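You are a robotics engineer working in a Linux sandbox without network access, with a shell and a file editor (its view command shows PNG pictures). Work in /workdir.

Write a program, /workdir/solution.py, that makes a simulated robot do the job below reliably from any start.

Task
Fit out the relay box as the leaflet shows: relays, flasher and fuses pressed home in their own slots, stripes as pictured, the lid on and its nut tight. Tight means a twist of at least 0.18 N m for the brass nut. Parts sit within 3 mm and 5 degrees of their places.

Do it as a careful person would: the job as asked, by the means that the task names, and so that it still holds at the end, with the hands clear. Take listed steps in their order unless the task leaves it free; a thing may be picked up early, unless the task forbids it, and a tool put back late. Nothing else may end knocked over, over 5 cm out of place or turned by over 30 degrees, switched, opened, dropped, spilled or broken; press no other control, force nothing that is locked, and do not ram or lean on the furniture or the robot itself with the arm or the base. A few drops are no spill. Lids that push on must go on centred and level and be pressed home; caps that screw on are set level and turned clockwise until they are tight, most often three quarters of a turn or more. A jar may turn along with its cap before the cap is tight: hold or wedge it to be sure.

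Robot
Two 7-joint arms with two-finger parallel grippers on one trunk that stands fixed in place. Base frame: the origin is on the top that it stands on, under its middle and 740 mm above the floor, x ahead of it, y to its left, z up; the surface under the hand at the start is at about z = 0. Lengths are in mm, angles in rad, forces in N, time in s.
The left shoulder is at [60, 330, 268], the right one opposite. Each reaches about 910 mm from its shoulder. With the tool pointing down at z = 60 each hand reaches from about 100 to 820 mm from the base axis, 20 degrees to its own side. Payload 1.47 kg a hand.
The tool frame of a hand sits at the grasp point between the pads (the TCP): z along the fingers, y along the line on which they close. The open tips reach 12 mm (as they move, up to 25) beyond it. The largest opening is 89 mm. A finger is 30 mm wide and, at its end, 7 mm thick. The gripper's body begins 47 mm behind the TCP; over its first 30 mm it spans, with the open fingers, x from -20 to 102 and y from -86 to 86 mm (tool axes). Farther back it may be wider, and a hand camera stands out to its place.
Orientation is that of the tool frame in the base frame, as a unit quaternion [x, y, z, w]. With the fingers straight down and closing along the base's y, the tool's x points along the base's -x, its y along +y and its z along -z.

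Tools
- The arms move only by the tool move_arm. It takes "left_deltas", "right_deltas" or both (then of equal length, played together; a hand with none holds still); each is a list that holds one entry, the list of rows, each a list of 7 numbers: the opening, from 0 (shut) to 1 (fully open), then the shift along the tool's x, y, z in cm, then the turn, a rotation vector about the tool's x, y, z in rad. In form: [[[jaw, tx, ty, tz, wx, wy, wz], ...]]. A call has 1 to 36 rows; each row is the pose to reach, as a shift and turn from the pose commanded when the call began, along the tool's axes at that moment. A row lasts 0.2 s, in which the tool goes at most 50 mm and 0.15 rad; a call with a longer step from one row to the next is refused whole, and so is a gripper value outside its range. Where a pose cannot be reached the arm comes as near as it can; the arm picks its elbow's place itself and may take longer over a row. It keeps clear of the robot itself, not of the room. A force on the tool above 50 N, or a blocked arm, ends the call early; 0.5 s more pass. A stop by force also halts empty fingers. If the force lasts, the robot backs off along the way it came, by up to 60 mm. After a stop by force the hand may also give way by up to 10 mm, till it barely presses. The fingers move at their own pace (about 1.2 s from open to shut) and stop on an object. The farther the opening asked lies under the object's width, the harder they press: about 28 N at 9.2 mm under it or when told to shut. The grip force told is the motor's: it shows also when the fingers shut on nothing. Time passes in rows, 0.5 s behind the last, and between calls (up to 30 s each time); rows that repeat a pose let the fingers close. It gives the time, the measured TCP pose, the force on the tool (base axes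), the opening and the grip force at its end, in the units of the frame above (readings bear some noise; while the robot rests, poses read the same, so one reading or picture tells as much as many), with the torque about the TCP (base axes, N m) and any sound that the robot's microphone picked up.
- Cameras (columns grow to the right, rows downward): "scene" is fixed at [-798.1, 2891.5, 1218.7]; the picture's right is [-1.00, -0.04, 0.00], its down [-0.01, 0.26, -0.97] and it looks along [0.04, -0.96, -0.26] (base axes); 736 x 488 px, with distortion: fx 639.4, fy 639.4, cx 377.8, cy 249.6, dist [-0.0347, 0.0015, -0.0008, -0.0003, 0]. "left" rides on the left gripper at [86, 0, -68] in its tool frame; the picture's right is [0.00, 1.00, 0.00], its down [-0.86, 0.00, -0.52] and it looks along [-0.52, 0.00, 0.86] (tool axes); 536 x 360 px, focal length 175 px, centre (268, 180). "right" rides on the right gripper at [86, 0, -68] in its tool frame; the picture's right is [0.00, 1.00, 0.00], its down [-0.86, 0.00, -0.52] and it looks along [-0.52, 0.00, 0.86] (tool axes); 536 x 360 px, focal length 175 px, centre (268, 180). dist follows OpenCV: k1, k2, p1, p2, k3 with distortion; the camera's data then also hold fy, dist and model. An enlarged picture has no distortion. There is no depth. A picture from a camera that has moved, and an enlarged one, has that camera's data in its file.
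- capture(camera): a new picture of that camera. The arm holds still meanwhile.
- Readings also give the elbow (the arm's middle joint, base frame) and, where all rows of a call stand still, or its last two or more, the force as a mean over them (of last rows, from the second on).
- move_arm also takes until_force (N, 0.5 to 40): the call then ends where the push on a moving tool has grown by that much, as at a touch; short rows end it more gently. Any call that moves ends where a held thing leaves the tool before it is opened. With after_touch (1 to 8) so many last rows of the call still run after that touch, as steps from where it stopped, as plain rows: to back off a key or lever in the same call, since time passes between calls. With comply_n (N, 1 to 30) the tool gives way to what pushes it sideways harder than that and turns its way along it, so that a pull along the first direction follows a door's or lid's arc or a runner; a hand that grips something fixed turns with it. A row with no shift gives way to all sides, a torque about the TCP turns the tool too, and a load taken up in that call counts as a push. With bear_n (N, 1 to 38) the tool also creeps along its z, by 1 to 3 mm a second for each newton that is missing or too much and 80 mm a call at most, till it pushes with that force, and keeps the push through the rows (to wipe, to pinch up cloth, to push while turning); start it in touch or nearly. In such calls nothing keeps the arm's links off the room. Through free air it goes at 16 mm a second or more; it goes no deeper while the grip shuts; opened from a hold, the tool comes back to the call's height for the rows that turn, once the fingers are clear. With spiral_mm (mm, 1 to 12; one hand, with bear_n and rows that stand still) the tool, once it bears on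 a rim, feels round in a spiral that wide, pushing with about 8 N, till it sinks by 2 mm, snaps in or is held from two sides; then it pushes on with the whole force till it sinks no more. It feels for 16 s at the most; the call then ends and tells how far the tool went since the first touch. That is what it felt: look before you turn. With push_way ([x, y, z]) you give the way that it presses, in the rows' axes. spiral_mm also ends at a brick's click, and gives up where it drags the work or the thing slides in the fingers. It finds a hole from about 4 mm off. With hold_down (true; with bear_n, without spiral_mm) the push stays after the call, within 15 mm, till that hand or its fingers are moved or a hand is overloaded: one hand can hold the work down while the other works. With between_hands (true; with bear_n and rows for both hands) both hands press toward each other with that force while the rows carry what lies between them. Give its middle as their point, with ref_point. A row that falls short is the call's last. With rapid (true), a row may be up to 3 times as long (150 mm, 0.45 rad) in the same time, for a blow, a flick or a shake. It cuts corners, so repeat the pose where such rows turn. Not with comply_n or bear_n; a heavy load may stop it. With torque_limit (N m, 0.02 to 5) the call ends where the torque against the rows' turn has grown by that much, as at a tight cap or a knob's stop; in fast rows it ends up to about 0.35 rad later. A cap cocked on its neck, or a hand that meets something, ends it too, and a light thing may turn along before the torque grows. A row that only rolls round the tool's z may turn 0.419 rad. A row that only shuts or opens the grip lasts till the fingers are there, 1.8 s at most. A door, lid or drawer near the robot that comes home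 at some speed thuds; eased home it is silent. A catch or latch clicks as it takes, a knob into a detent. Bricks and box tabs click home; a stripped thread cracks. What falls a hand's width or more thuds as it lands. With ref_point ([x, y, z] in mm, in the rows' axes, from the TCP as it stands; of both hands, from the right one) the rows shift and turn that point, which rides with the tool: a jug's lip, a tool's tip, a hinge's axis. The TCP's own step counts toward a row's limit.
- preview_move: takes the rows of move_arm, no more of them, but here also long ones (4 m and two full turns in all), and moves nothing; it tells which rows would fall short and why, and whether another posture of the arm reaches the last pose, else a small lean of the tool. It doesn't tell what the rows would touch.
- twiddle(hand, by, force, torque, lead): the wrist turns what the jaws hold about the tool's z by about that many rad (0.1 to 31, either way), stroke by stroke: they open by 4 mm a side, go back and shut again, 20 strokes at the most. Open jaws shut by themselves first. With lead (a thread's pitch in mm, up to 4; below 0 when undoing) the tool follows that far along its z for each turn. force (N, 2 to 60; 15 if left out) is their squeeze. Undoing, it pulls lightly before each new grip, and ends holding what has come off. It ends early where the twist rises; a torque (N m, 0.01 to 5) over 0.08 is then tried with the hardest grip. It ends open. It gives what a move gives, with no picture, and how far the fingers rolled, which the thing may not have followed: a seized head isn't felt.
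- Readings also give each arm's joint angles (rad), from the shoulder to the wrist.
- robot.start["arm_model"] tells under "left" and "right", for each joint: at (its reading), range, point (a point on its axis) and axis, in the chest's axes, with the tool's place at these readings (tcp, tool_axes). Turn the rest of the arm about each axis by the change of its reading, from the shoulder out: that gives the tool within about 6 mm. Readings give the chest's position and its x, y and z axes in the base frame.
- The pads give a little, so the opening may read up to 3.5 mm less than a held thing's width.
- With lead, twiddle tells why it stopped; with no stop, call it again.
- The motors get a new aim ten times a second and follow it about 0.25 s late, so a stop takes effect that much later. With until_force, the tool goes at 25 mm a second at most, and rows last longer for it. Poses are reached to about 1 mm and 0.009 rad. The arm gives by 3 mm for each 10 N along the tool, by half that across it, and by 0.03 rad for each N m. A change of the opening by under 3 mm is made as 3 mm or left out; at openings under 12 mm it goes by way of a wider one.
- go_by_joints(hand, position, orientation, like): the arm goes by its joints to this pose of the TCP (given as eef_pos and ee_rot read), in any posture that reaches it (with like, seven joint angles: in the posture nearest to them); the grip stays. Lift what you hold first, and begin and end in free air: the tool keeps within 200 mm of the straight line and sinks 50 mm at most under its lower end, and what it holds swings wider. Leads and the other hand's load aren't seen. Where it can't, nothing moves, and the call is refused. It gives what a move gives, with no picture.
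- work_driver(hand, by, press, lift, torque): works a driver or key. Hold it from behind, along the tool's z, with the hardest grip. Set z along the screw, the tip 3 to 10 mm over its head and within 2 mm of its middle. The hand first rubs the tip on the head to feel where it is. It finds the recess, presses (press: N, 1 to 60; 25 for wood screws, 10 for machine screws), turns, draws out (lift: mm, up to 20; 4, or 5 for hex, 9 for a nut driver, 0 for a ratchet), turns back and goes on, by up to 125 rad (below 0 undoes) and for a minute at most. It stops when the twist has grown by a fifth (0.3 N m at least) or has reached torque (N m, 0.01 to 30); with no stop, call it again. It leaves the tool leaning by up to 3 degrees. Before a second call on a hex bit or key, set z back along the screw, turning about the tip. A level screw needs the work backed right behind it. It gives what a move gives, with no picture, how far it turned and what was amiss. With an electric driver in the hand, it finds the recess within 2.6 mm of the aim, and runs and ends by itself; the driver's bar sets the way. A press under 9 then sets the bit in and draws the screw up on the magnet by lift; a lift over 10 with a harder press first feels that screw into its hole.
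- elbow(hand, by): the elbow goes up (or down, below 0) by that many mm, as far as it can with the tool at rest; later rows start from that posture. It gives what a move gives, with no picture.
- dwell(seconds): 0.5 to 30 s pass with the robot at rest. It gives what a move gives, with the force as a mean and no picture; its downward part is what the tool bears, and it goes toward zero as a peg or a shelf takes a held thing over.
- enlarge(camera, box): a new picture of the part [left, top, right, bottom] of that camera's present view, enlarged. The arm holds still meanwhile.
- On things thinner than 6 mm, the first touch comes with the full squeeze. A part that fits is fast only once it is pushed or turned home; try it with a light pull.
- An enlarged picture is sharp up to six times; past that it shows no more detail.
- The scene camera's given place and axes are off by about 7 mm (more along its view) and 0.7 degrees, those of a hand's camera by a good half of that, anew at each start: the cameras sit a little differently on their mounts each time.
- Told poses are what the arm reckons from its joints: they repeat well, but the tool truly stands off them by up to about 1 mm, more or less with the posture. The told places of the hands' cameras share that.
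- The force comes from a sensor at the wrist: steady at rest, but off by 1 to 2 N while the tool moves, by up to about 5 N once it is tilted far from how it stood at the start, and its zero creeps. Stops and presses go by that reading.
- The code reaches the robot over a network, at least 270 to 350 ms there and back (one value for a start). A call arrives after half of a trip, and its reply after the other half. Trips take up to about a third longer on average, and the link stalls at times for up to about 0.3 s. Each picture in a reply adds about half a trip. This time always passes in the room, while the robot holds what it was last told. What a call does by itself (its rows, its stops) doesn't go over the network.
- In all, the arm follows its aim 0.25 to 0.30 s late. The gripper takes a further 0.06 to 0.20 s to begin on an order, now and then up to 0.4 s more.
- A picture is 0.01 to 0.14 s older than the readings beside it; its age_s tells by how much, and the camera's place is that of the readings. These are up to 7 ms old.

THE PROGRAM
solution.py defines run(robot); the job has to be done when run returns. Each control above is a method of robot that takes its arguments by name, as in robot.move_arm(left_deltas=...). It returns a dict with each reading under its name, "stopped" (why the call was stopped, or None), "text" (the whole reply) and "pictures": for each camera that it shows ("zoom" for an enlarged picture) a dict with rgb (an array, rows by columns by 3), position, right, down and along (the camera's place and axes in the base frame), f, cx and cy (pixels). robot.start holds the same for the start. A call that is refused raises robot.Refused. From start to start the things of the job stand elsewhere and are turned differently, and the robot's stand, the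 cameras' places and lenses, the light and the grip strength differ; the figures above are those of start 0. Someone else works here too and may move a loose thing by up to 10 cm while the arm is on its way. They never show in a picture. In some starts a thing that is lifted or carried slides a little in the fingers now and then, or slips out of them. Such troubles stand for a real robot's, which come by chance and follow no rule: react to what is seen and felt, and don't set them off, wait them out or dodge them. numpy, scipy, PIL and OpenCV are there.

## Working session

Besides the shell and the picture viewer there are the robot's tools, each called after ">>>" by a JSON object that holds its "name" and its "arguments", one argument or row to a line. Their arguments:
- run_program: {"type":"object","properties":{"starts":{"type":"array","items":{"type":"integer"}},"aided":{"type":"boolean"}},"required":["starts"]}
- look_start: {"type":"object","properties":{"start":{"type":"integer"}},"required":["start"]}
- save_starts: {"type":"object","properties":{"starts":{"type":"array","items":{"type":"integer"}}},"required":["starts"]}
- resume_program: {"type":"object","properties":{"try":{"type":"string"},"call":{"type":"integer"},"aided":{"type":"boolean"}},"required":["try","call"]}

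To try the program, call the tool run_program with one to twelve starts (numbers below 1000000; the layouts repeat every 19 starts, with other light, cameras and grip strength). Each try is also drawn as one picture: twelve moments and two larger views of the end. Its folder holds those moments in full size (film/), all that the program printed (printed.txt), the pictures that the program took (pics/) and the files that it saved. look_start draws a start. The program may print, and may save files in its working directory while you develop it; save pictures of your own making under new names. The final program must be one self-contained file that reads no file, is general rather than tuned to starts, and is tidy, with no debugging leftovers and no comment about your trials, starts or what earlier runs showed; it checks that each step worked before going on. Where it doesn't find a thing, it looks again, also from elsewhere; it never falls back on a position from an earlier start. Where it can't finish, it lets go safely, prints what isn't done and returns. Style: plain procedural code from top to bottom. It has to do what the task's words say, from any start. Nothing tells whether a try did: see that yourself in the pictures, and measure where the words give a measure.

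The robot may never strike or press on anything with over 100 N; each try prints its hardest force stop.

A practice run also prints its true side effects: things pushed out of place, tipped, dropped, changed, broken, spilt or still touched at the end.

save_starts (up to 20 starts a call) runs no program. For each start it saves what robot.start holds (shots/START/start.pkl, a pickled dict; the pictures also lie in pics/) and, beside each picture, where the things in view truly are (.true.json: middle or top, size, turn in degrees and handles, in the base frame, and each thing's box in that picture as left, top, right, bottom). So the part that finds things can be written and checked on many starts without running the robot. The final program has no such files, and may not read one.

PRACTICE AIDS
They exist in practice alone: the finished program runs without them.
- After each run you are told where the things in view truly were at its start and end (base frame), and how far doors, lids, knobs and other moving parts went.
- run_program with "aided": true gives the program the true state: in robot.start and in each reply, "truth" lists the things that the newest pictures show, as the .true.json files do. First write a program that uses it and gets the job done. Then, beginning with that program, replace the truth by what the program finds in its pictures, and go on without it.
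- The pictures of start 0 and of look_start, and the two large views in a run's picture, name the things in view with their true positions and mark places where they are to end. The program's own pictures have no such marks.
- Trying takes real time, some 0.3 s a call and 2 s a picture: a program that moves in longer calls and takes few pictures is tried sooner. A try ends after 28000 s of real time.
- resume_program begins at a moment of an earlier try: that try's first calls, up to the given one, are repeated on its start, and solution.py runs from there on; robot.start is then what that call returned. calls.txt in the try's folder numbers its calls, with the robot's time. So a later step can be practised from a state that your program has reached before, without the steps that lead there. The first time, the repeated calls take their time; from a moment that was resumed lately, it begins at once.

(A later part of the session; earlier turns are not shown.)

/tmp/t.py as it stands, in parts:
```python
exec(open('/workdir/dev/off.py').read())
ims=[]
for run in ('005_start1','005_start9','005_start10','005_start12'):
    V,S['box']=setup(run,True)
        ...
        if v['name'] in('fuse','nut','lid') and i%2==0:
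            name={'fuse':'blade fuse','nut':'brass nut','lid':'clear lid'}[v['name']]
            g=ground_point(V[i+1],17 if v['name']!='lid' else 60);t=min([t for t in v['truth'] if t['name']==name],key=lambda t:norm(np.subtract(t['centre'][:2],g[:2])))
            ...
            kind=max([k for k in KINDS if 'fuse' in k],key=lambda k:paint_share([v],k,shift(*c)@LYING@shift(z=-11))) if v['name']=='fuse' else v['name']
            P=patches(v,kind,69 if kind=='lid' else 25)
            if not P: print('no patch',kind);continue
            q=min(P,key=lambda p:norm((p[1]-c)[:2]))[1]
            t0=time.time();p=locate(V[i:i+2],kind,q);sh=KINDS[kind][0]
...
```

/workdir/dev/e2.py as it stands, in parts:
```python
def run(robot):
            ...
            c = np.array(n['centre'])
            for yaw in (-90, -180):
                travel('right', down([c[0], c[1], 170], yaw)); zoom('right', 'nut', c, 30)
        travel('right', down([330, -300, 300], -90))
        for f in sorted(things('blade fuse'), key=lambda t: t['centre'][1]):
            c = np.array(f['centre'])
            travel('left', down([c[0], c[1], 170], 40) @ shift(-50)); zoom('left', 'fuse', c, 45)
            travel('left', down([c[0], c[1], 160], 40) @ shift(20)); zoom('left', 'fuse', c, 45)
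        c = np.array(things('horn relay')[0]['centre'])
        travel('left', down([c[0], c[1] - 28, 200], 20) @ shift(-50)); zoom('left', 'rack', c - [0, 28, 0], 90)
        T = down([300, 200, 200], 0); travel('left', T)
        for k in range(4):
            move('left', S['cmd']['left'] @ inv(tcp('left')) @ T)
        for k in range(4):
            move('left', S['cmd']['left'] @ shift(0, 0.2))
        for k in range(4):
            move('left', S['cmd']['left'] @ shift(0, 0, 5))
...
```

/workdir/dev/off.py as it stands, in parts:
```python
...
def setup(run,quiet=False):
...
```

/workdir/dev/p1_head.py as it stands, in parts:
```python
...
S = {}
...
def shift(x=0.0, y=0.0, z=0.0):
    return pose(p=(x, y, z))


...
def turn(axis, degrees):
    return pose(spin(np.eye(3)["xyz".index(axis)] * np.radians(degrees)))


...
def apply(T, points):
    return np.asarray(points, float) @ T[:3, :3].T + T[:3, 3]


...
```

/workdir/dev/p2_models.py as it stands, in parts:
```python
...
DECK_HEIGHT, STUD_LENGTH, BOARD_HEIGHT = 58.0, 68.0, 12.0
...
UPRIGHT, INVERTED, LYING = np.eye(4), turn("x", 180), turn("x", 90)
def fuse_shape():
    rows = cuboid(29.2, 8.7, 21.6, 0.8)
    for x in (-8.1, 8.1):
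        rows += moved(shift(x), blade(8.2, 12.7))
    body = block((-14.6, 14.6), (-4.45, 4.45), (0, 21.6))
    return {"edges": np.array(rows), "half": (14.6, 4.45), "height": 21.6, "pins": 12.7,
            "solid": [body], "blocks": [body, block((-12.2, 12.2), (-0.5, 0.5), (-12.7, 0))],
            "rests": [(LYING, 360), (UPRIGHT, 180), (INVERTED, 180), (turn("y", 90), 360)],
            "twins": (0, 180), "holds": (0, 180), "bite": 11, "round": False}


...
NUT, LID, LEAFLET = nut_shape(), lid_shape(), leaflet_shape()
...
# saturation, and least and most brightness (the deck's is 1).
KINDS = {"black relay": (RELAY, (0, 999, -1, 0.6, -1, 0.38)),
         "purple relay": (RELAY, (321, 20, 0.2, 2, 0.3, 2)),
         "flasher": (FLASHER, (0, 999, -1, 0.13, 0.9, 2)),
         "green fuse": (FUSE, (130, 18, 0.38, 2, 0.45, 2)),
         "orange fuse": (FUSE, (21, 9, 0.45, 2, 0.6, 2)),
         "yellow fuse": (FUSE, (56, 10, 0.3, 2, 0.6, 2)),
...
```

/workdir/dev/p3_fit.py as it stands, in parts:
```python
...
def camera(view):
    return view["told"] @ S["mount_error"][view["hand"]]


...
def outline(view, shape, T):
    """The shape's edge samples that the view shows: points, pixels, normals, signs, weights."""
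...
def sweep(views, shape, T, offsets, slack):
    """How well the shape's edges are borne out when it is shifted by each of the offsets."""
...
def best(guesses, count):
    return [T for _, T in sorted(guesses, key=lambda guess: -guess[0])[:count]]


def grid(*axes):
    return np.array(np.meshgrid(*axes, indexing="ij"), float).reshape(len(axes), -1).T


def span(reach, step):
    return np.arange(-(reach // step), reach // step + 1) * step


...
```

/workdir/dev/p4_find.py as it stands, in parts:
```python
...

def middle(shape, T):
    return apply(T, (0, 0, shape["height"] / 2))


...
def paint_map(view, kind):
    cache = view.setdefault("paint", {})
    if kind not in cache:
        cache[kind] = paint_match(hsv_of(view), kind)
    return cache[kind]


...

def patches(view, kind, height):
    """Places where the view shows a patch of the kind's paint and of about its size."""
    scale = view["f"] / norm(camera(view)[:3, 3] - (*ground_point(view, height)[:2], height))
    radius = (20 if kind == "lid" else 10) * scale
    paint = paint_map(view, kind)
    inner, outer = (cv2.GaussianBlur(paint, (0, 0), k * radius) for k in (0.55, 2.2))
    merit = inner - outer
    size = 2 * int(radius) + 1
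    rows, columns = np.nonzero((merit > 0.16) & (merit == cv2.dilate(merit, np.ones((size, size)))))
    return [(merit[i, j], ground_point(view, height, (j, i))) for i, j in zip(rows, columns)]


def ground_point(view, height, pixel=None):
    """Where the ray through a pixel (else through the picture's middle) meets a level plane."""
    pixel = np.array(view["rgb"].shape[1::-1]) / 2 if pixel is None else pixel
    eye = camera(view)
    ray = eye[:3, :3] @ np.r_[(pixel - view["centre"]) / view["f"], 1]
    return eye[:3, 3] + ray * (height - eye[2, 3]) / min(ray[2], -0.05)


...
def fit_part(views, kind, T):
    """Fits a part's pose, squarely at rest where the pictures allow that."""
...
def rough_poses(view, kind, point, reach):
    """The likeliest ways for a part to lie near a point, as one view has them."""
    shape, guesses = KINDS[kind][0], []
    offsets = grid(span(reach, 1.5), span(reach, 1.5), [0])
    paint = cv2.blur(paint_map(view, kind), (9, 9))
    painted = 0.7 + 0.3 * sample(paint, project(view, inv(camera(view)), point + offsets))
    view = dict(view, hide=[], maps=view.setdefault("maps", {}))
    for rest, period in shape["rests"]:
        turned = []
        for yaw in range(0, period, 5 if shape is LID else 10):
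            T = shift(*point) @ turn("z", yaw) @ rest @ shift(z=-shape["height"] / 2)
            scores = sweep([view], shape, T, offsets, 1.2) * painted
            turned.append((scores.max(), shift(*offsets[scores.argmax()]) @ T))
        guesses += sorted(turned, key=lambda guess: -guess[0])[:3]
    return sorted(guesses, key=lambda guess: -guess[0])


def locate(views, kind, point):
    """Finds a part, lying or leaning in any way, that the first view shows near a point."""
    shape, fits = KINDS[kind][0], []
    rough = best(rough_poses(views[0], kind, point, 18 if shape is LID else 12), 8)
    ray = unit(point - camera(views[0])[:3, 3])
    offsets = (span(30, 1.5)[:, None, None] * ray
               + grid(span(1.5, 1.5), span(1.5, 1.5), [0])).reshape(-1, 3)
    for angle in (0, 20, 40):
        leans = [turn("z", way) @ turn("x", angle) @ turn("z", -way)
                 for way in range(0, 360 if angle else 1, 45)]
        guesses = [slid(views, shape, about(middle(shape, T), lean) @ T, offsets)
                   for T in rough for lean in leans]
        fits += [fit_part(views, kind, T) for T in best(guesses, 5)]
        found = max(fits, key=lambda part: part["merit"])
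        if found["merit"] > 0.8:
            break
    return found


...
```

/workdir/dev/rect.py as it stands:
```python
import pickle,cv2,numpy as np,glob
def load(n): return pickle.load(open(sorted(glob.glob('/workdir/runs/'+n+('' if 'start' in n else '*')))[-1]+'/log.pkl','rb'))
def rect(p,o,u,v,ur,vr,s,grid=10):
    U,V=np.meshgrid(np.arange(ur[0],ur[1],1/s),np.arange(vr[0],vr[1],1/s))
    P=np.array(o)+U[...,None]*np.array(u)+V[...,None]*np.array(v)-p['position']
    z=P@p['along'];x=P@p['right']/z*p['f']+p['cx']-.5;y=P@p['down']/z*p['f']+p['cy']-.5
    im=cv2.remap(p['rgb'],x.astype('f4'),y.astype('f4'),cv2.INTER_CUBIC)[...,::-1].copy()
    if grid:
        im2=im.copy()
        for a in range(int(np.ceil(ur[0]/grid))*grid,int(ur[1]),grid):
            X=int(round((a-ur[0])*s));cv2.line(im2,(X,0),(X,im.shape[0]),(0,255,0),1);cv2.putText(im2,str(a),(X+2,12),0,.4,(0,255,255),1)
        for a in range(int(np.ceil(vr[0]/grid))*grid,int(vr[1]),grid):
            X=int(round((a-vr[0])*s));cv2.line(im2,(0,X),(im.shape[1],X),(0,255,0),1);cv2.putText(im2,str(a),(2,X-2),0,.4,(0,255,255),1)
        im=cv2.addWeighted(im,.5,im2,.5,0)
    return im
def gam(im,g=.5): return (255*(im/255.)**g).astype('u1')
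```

View /workdir/v/a.png

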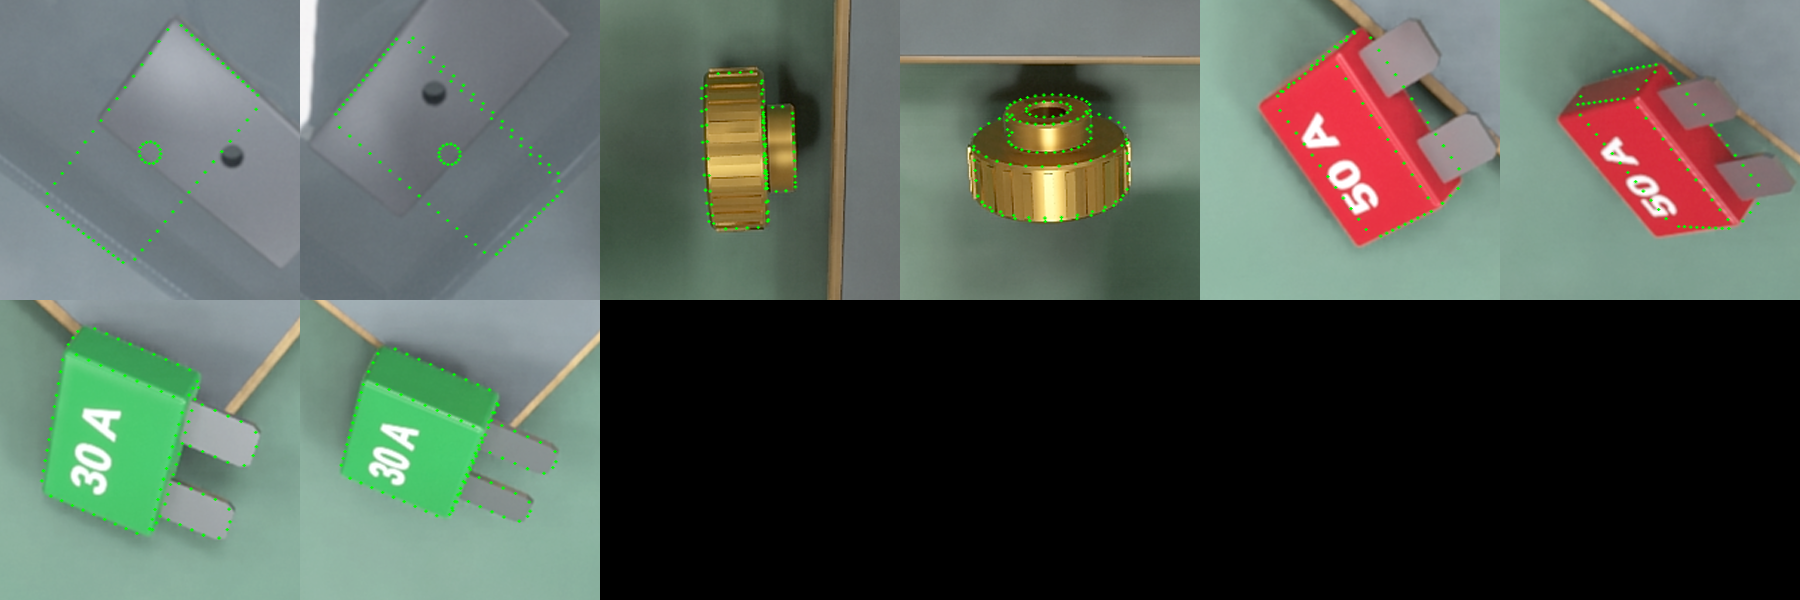

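```bash
cd /workdir && python - <<'EOF'
p='dev/p2_models.py';s=open(p).read()
s=s.replace('''            "rests": [(LYING, 360), (UPRIGHT, 180), (INVERTED, 180), (turn("y", 90), 360)],
''','''            "rests": [(UPRIGHT, 180), (INVERTED, 180), (turn("y", 90), 360)]
            + [(turn("x", tilt), 360) for tilt in (55, 90, 125)]
            + [(turn("y", roll) @ LYING, 360) for roll in (-30, 30)],
''')
open(p,'w').write(s)
p='dev/p4_find.py';s=open(p).read()
old=s[s.index('def patches('):s.index('def ground_point(')]
new='''def peaks(image, least, radius):
    size = 2 * int(radius) + 1
    return np.argwhere((image > least) & (image == cv2.dilate(image, np.ones((size, size)))))


def patches(view, kind):
    """Places where the view may show a part of this kind."""
    if kind == "lid":
        return handle_places(view)
    radius = 10 * view["f"] / norm(camera(view)[:3, 3] - ground_point(view, PART_HEIGHT))
    paint = paint_map(view, kind)
    inner, outer = (cv2.GaussianBlur(paint, (0, 0), k * radius) for k in (0.55, 2.2))
    return [ground_point(view, PART_HEIGHT, (column, row))
            for row, column in peaks(inner - outer, 0.16, radius)]


def handle_places(view):
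    """The lid's handle is about as grey as the board, so it is sought by its outline."""
    T = shift(*ground_point(view, BOARD_HEIGHT + LID["pins"]))
    reach = min(150, 270 * norm((camera(view) - T)[:3, 3]) / view["f"])
    steps = span(reach, 3)
    offsets = grid(steps, steps, [0])
    view = dict(view, hide=[], maps=view.setdefault("maps", {}))
    scores = np.max([sweep([view], LID, T @ turn("z", yaw), offsets, 2.5)
                     for yaw in range(0, 180, 6)], axis=0).reshape(len(steps), -1)
    found = sorted(peaks(scores, 0.25, 8), key=lambda at: -scores[tuple(at)])
    return [middle(LID, T) + (*steps[at], 0) for at in found[:4]]


'''
s=s.replace(old,new)
s=s.replace('''def middle(''','''PART_HEIGHT = 28


def middle(''',1)
s=s.replace("guesses += sorted(turned, key=lambda guess: -guess[0])[:3]","guesses += sorted(turned, key=lambda guess: -guess[0])[:2]")
s=s.replace("18 if shape is LID else 12), 8)","9), 10)")
s=s.replace("for angle in (0, 20, 40):","for angle in (0, 18):")
open(p,'w').write(s)
EOF
sed -i "s/P=patches(v,kind,69 if kind=='lid' else 25)/P=patches(v,kind)/; s/q=min(P,key=lambda p:norm((p\[1\]-c)\[:2\]))\[1\]/q=min(P,key=lambda p:norm((p-c)[:2]))/" /tmp/t.py && python /tmp/t.py | grep -e lid -e nut -e 'tilt 1' -e 'tilt 0' -e ' 0\.[0-7][0-9]* [01]\.[0-9]* [0-9.]*$'
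cat > /tmp/t2.py <<'EOF'
exec(open('/workdir/dev/off.py').read())
N={'fuse':'blade fuse','nut':'brass nut','lid':'clear lid','black relay':'lamp relay','purple relay':'horn relay','flasher':'flasher can'}
for run in ('005_start1','005_start9','005_start10','005_start12'):
    V,S['box']=setup(run,True);print(run)
    for v in V[2:4]:
        t0=time.time()
        for kind in KINDS:
            out=[]
            for q in patches(v,kind):
                b=apply(inv(S['box']),q)
                if b[0]>135 or abs(b[0])<70 and abs(b[1])<115 or abs(b[1])>480: continue
                g=rough_poses(v,kind,q,9);p=max((fit_part([v],kind,T) for T in best(g,3)),key=lambda p:p['merit'])
                d=min([norm((np.array(t['centre'])-q)[:2]) for w in V for t in w['truth'] if t['name']==N.get(kind,'blade fuse')])
                out.append('%s%.2f/%.2f/%.2f'%('*' if d<22 else '',g[0][0],p['merit'],p['paint']))
            if out: print('  ',v['name'],kind,*out)
        print('   ',round(time.time()-t0,1))
EOF
python /tmp/t2.py
```

```text
   lid [ 0.3  -0.28 -0.  ] tilt 0 0 up [ 0. -0.  1.] 0.68 0.73 0.6
   nut [ 0.73 -0.01 -0.51] tilt 0 0 up [-0. -0.  1.] 0.87 0.89 0.9
   lid [ 1.62 -1.95 -3.19] tilt 0 2 up [-0.02 -0.03  1.  ] 0.84 0.78 0.3
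   nut [-0.1  -0.9  -0.68] tilt 90 90 up [-0.01  1.    0.  ] 0.88 0.78 0.8
   blue fuse [ 0.18  0.33 -0.57] tilt 0 0 up [0. 0. 1.] 0.89 0.91 0.7
   lid [-0.22 -1.07 -0.03] tilt 0 0 up [-0. -0.  1.] 0.82 0.94 0.3
   nut [-0.16 -1.11 -0.48] tilt 0 0 up [0. 0. 1.] 0.9 0.86 0.9
   red fuse [-0.54  0.65 -1.12] tilt 126 125 up [-0.01  0.81 -0.58] 0.79 0.92 1.3
   green fuse [-0.17  1.   -0.93] tilt 102 102 up [-0.46  0.86 -0.21] 0.85 0.89 0.6
   lid [-0.54 -0.53 -0.03] tilt 0 0 up [-0.  0.  1.] 0.87 0.78 0.3
   nut [-0.58 -0.26 -0.49] tilt 0 0 up [0. 0. 1.] 0.93 0.87 0.8
005_start1
   survL black relay 0.27/0.24/0.18 0.26/0.32/0.09 0.30/0.40/0.69 0.31/0.38/0.72 0.30/0.46/0.54 0.38/0.48/0.49 *0.74/0.96/0.68 0.37/0.44/0.48 0.33/0.20/0.12 *0.73/0.89/0.72 0.40/0.59/0.61
   survL purple relay *0.79/0.91/0.71
   survL flasher 0.47/0.33/0.78 0.57/0.21/0.00 0.35/0.36/0.99 0.32/0.23/0.89 0.28/0.29/0.91 0.38/0.26/0.08 0.37/0.38/0.16 0.28/0.27/0.19 0.31/0.28/0.15 *0.61/0.70/0.79 0.31/0.29/0.13 0.43/0.36/0.13 0.39/0.28/0.30 0.39/0.23/0.00 0.36/0.50/0.68 0.33/0.40/0.93 0.40/0.28/0.11
   survL green fuse *0.44/0.97/0.74
   survL orange fuse *0.54/1.00/0.90
   survL yellow fuse *0.74/0.98/1.00 *0.61/0.99/1.00
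   survL blue fuse 0.53/0.66/0.99 0.52/0.59/1.00 *0.58/0.98/0.72
   survL red fuse 0.33/0.25/0.00 *0.66/0.97/1.00
   survL lid 0.28/0.32/0.11 0.34/0.30/0.15 0.27/0.19/0.00 0.31/0.18/0.00
   survL nut *0.71/0.89/0.90 0.28/0.21/0.09 0.24/0.24/0.08 0.26/0.36/0.21 0.25/0.32/0.15
    18.3
   survR black relay 0.21/0.10/0.08 0.34/0.22/0.20 0.32/0.21/0.11 0.14/0.11/0.24 0.21/0.11/0.13 0.20/0.15/0.15 0.32/0.44/0.41 0.28/0.19/0.43 0.28/0.13/0.11 0.29/0.21/0.46 0.44/0.42/0.59 0.22/0.21/0.25 0.24/0.19/0.26 0.24/0.12/0.14 0.29/0.16/0.17 0.47/0.39/0.35
   survR flasher 0.65/0.51/0.82 0.53/0.45/0.95 0.39/0.35/0.81 0.30/0.28/0.97 0.29/0.32/0.90 0.26/0.24/0.99 0.36/0.27/0.91 0.35/0.32/0.20 0.43/0.33/0.19 0.40/0.36/0.86 0.36/0.41/0.66 0.51/0.46/0.95 0.32/0.28/0.25
   survR green fuse *0.47/0.91/0.64
   survR orange fuse 0.28/0.38/0.32 0.25/0.35/0.33 0.38/0.52/0.37 0.28/0.33/0.34
   survR yellow fuse 0.32/0.61/0.70
   survR red fuse 0.28/0.40/1.00
   survR lid *0.59/0.66/0.83
   survR nut 0.53/0.48/0.41 0.49/0.49/0.44 *0.64/0.38/0.10 0.46/0.43/0.33 0.46/0.53/0.69 0.42/0.46/0.65
    18.5
005_start9
   survL black relay 0.34/0.26/0.12 0.25/0.36/0.83 0.44/0.42/0.85 0.41/0.35/0.66 0.40/0.33/0.28 0.36/0.44/0.44 *0.73/0.72/0.45
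   survL purple relay *0.72/0.85/0.67
   survL flasher 0.52/0.42/0.78 0.57/0.21/0.00 0.43/0.30/0.17 0.43/0.31/0.20 0.25/0.08/0.23 0.31/0.24/0.96 0.32/0.34/0.78 0.29/0.29/1.00 0.28/0.24/0.20 0.35/0.37/0.25 0.27/0.27/0.30 0.39/0.28/0.19 0.45/0.31/0.28 *0.77/0.67/0.92 0.43/0.38/0.61 0.31/0.35/0.33 0.28/0.18/0.14 0.44/0.44/0.67 0.38/0.53/0.61 0.29/0.23/0.23 0.46/0.32/0.24 0.38/0.34/0.95 0.34/0.34/0.97 0.33/0.27/0.11 0.30/0.22/0.18 0.54/0.48/0.93
   survL green fuse *0.57/0.85/1.00 *0.51/0.62/0.50
   survL orange fuse *0.58/0.85/0.58
   survL yellow fuse 0.37/0.38/0.35 0.46/0.40/0.76 0.30/0.32/0.37 0.39/0.40/0.40 0.33/0.33/0.53 0.31/0.36/0.56 *0.64/0.96/1.00 *0.60/0.82/1.00
   survL blue fuse *0.71/0.92/0.87 0.34/0.72/0.87 0.39/0.73/0.99
   survL red fuse *0.58/0.93/0.77
   survL lid 0.35/0.33/0.11 0.31/0.24/0.00 0.26/0.37/0.22 0.25/0.23/0.00
   survL nut 0.23/0.24/0.08 0.49/0.50/0.25 0.41/0.39/0.21 0.27/0.38/0.17
    22.4
   survR black relay 0.44/0.18/0.01 0.28/0.29/0.07 0.25/0.44/0.65 0.21/0.33/0.56 0.22/0.24/0.25 0.31/0.43/0.51 0.28/0.29/0.29 0.36/0.31/0.38 0.28/0.14/0.11 0.32/0.41/0.68 0.35/0.46/0.37 0.48/0.38/0.33 0.55/0.42/0.34 0.23/0.14/0.23
   survR flasher 0.67/0.52/1.00 0.37/0.30/0.84 0.28/0.27/0.24 0.31/0.26/0.72 0.33/0.26/0.92 0.31/0.31/0.23 0.38/0.41/0.23 0.37/0.28/0.98 0.57/0.53/0.92 0.40/0.40/0.67 0.46/0.60/0.86 0.34/0.33/0.20 0.55/0.60/0.71
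   survR green fuse *0.46/0.93/0.63 *0.46/0.93/0.63
   survR orange fuse 0.27/0.35/0.29 0.22/0.52/0.35 0.24/0.37/0.36
   survR red fuse 0.27/0.51/0.93
   survR lid *0.47/0.85/0.71 0.42/0.36/0.13 0.28/0.38/0.52
   survR nut 0.39/0.49/0.71 0.40/0.63/0.84
    16.2
005_start10
   survL black relay 0.20/0.25/0.29 0.20/0.18/0.12 0.22/0.20/0.07 0.37/0.28/0.86 0.39/0.32/0.82 0.40/0.39/0.67 0.39/0.36/0.34 *0.66/0.66/0.36 0.37/0.24/0.21 0.38/0.44/0.42 0.32/0.19/0.08 *0.80/0.69/0.73
   survL purple relay *0.80/0.94/0.67
   survL flasher 0.43/0.35/0.55 0.59/0.22/0.00 0.35/0.31/0.86 0.32/0.14/0.92 0.37/0.25/0.94 0.33/0.24/0.26 0.38/0.32/0.32 0.35/0.29/0.18 0.40/0.27/0.06 0.38/0.28/0.18 0.38/0.32/0.32 0.33/0.25/0.28 *0.64/0.68/0.74 0.43/0.39/0.62 0.41/0.29/0.10 0.39/0.50/0.66 0.45/0.43/0.61 0.41/0.18/0.26 0.34/0.34/0.96
   survL green fuse *0.33/0.52/0.63
   survL orange fuse 0.30/0.25/0.08 *0.62/0.85/0.66 *0.65/0.85/0.66
   survL yellow fuse *0.72/0.93/1.00 *0.73/0.96/1.00
   survL blue fuse *0.48/0.97/0.74 0.38/0.73/0.69 0.50/0.72/0.88
   survL red fuse *0.41/0.87/0.99
   survL lid 0.32/0.33/0.12 0.28/0.22/0.00 0.30/0.35/0.22 0.28/0.17/0.00
   survL nut 0.29/0.21/0.19 0.36/0.27/0.17 0.46/0.54/0.25 0.32/0.37/0.34 0.45/0.59/0.40
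    21.7
   survR black relay 0.21/0.41/0.58 0.29/0.32/0.37 0.21/0.17/0.18 0.34/0.36/0.42 0.33/0.37/0.47 0.45/0.39/0.60 0.36/0.40/0.52 0.32/0.23/0.38 0.23/0.21/0.09
   survR flasher 0.64/0.22/0.00 0.47/0.37/0.67 0.39/0.33/0.68 0.31/0.24/0.92 0.30/0.19/0.72 0.37/0.26/0.90 0.34/0.45/0.44 0.28/0.41/0.50 0.32/0.28/0.44 0.31/0.26/0.33 0.27/0.33/0.40 0.37/0.57/0.62 0.43/0.53/0.85 0.28/0.34/0.20
   survR orange fuse 0.29/0.37/0.35
   survR red fuse 0.27/0.49/0.99
   survR lid *0.62/0.73/0.42 0.21/0.23/0.12 0.25/0.23/0.32
   survR nut 0.36/0.48/0.71 0.35/0.56/0.78
    14.5
005_start12
   survL black relay 0.34/0.24/0.03 0.33/0.40/0.77 0.34/0.38/0.78 0.24/0.23/0.20 0.33/0.36/0.46 0.40/0.42/0.34 *0.71/0.93/0.67 *0.71/0.94/0.85
   survL purple relay *0.66/0.94/0.67
   survL flasher 0.52/0.44/0.86 0.58/0.21/0.00 0.30/0.25/0.94 0.28/0.45/0.85 0.30/0.26/0.92 0.30/0.21/0.15 0.28/0.34/0.23 0.36/0.31/0.19 0.32/0.28/0.23 0.31/0.23/0.21 0.32/0.36/0.21 0.29/0.29/0.12 0.28/0.27/0.13 0.39/0.20/0.32 *0.67/0.68/0.85 0.32/0.18/0.01 0.40/0.35/0.53 0.36/0.28/0.16
   survL green fuse *0.46/0.81/0.65
   survL orange fuse *0.56/1.00/0.70
   survL yellow fuse *0.62/1.00/1.00 *0.53/1.00/1.00
   survL blue fuse 0.41/0.72/0.99 0.43/0.72/1.00 0.47/0.56/0.99 *0.60/0.99/0.74
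   survL red fuse *0.49/0.98/0.74
   survL lid 0.28/0.23/0.00 0.32/0.41/0.16 0.32/0.21/0.00 0.27/0.34/0.17
   survL nut 0.31/0.16/0.04 0.35/0.25/0.21 0.31/0.25/0.21 0.30/0.23/0.07 0.29/0.26/0.18
    20.4
   survR black relay 0.20/0.31/0.12 0.21/0.25/0.11 0.23/0.15/0.07 0.29/0.29/0.13 0.29/0.29/0.38 0.31/0.31/0.42 0.27/0.14/0.08 0.42/0.41/0.64 0.28/0.26/0.28 0.27/0.18/0.28
   survR flasher 0.60/0.21/0.00 0.43/0.37/0.88 0.31/0.34/0.45 0.32/0.27/0.91 0.40/0.39/0.57 0.19/0.23/0.14 0.27/0.34/0.67 0.20/0.21/0.12 0.40/0.19/0.96 0.31/0.40/0.23
   survR orange fuse 0.29/0.26/0.18
   survR red fuse *0.48/0.95/0.81 0.29/0.52/1.00
   survR lid *0.53/0.84/0.91 0.23/0.33/0.47
   survR nut *0.26/0.39/0.08 0.47/0.58/0.90 0.62/0.57/0.59 0.41/0.58/0.87
    13.6
```

```bash
cd /workdir; ls -la . dev; wc -l dev/*.py
```

```text
.:
total 92
drwxr-xr-x  8 agent agent  4096 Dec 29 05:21 .
drwxr-xr-x 22 root  root   4096 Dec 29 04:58 ..
drwxr-xr-x  2 agent agent  4096 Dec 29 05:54 dev
-rw-r--r--  1 agent agent   933 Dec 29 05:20 leaf.py
-rw-r--r--  1 agent agent   326 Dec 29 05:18 mont.py
drwxr-xr-x  2 agent agent  4096 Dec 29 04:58 pics
drwxr-xr-x 14 agent agent  4096 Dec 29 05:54 runs
drwxr-xr-x 40 agent agent  4096 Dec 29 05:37 shots
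-rw-r--r--  1 agent agent 41896 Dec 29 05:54 solution.py
drwxr-xr-x  3 agent agent  4096 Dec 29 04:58 start0
-rw-r--r--  1 agent agent   694 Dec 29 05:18 tab.py
drwxr-xr-x  2 agent agent  4096 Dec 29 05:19 v

dev:
total 128
drwxr-xr-x 2 agent agent  4096 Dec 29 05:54 .
drwxr-xr-x 8 agent agent  4096 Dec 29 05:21 ..
-rw-r--r-- 1 agent agent  2261 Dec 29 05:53 debug.py
-rw-r--r-- 1 agent agent  4822 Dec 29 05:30 deckfit.py
-rw-r--r-- 1 agent agent  1858 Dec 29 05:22 e1.py
-rw-r--r-- 1 agent agent  2039 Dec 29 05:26 e2.py
-rw-r--r-- 1 agent agent 10540 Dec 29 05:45 e3.py
-rw-r--r-- 1 agent agent  3507 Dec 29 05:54 e4.py
-rw-r--r-- 1 agent agent  4784 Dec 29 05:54 e_common.py
-rw-r--r-- 1 agent agent  1724 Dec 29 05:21 kin.py
-rw-r--r-- 1 agent agent  2729 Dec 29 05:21 lib0.py
-rw-r--r-- 1 agent agent  5791 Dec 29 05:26 lib1.py
-rwxr-xr-x 1 agent agent   461 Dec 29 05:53 n.sh
-rw-r--r-- 1 agent agent  2298 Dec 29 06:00 off.py
-rw-r--r-- 1 agent agent  1519 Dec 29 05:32 p1_head.py
-rw-r--r-- 1 agent agent 10659 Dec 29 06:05 p2_models.py
-rw-r--r-- 1 agent agent 11305 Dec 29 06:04 p3_fit.py
-rw-r--r-- 1 agent agent  7491 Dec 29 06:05 p4_find.py
-rw-r--r-- 1 agent agent  5516 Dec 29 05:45 p5_move.py
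-rw-r--r-- 1 agent agent  1096 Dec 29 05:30 rect.py
-rw-r--r-- 1 agent agent   799 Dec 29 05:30 sheet.py
   37 dev/debug.py
   89 dev/deckfit.py
   43 dev/e1.py
   37 dev/e2.py
  157 dev/e3.py
   54 dev/e4.py
   82 dev/e_common.py
   35 dev/kin.py
   51 dev/lib0.py
  111 dev/lib1.py
   37 dev/off.py
   64 dev/p1_head.py
  225 dev/p2_models.py
  229 dev/p3_fit.py
  176 dev/p4_find.py
  138 dev/p5_move.py
   16 dev/rect.py
   14 dev/sheet.py
 1595 total
```

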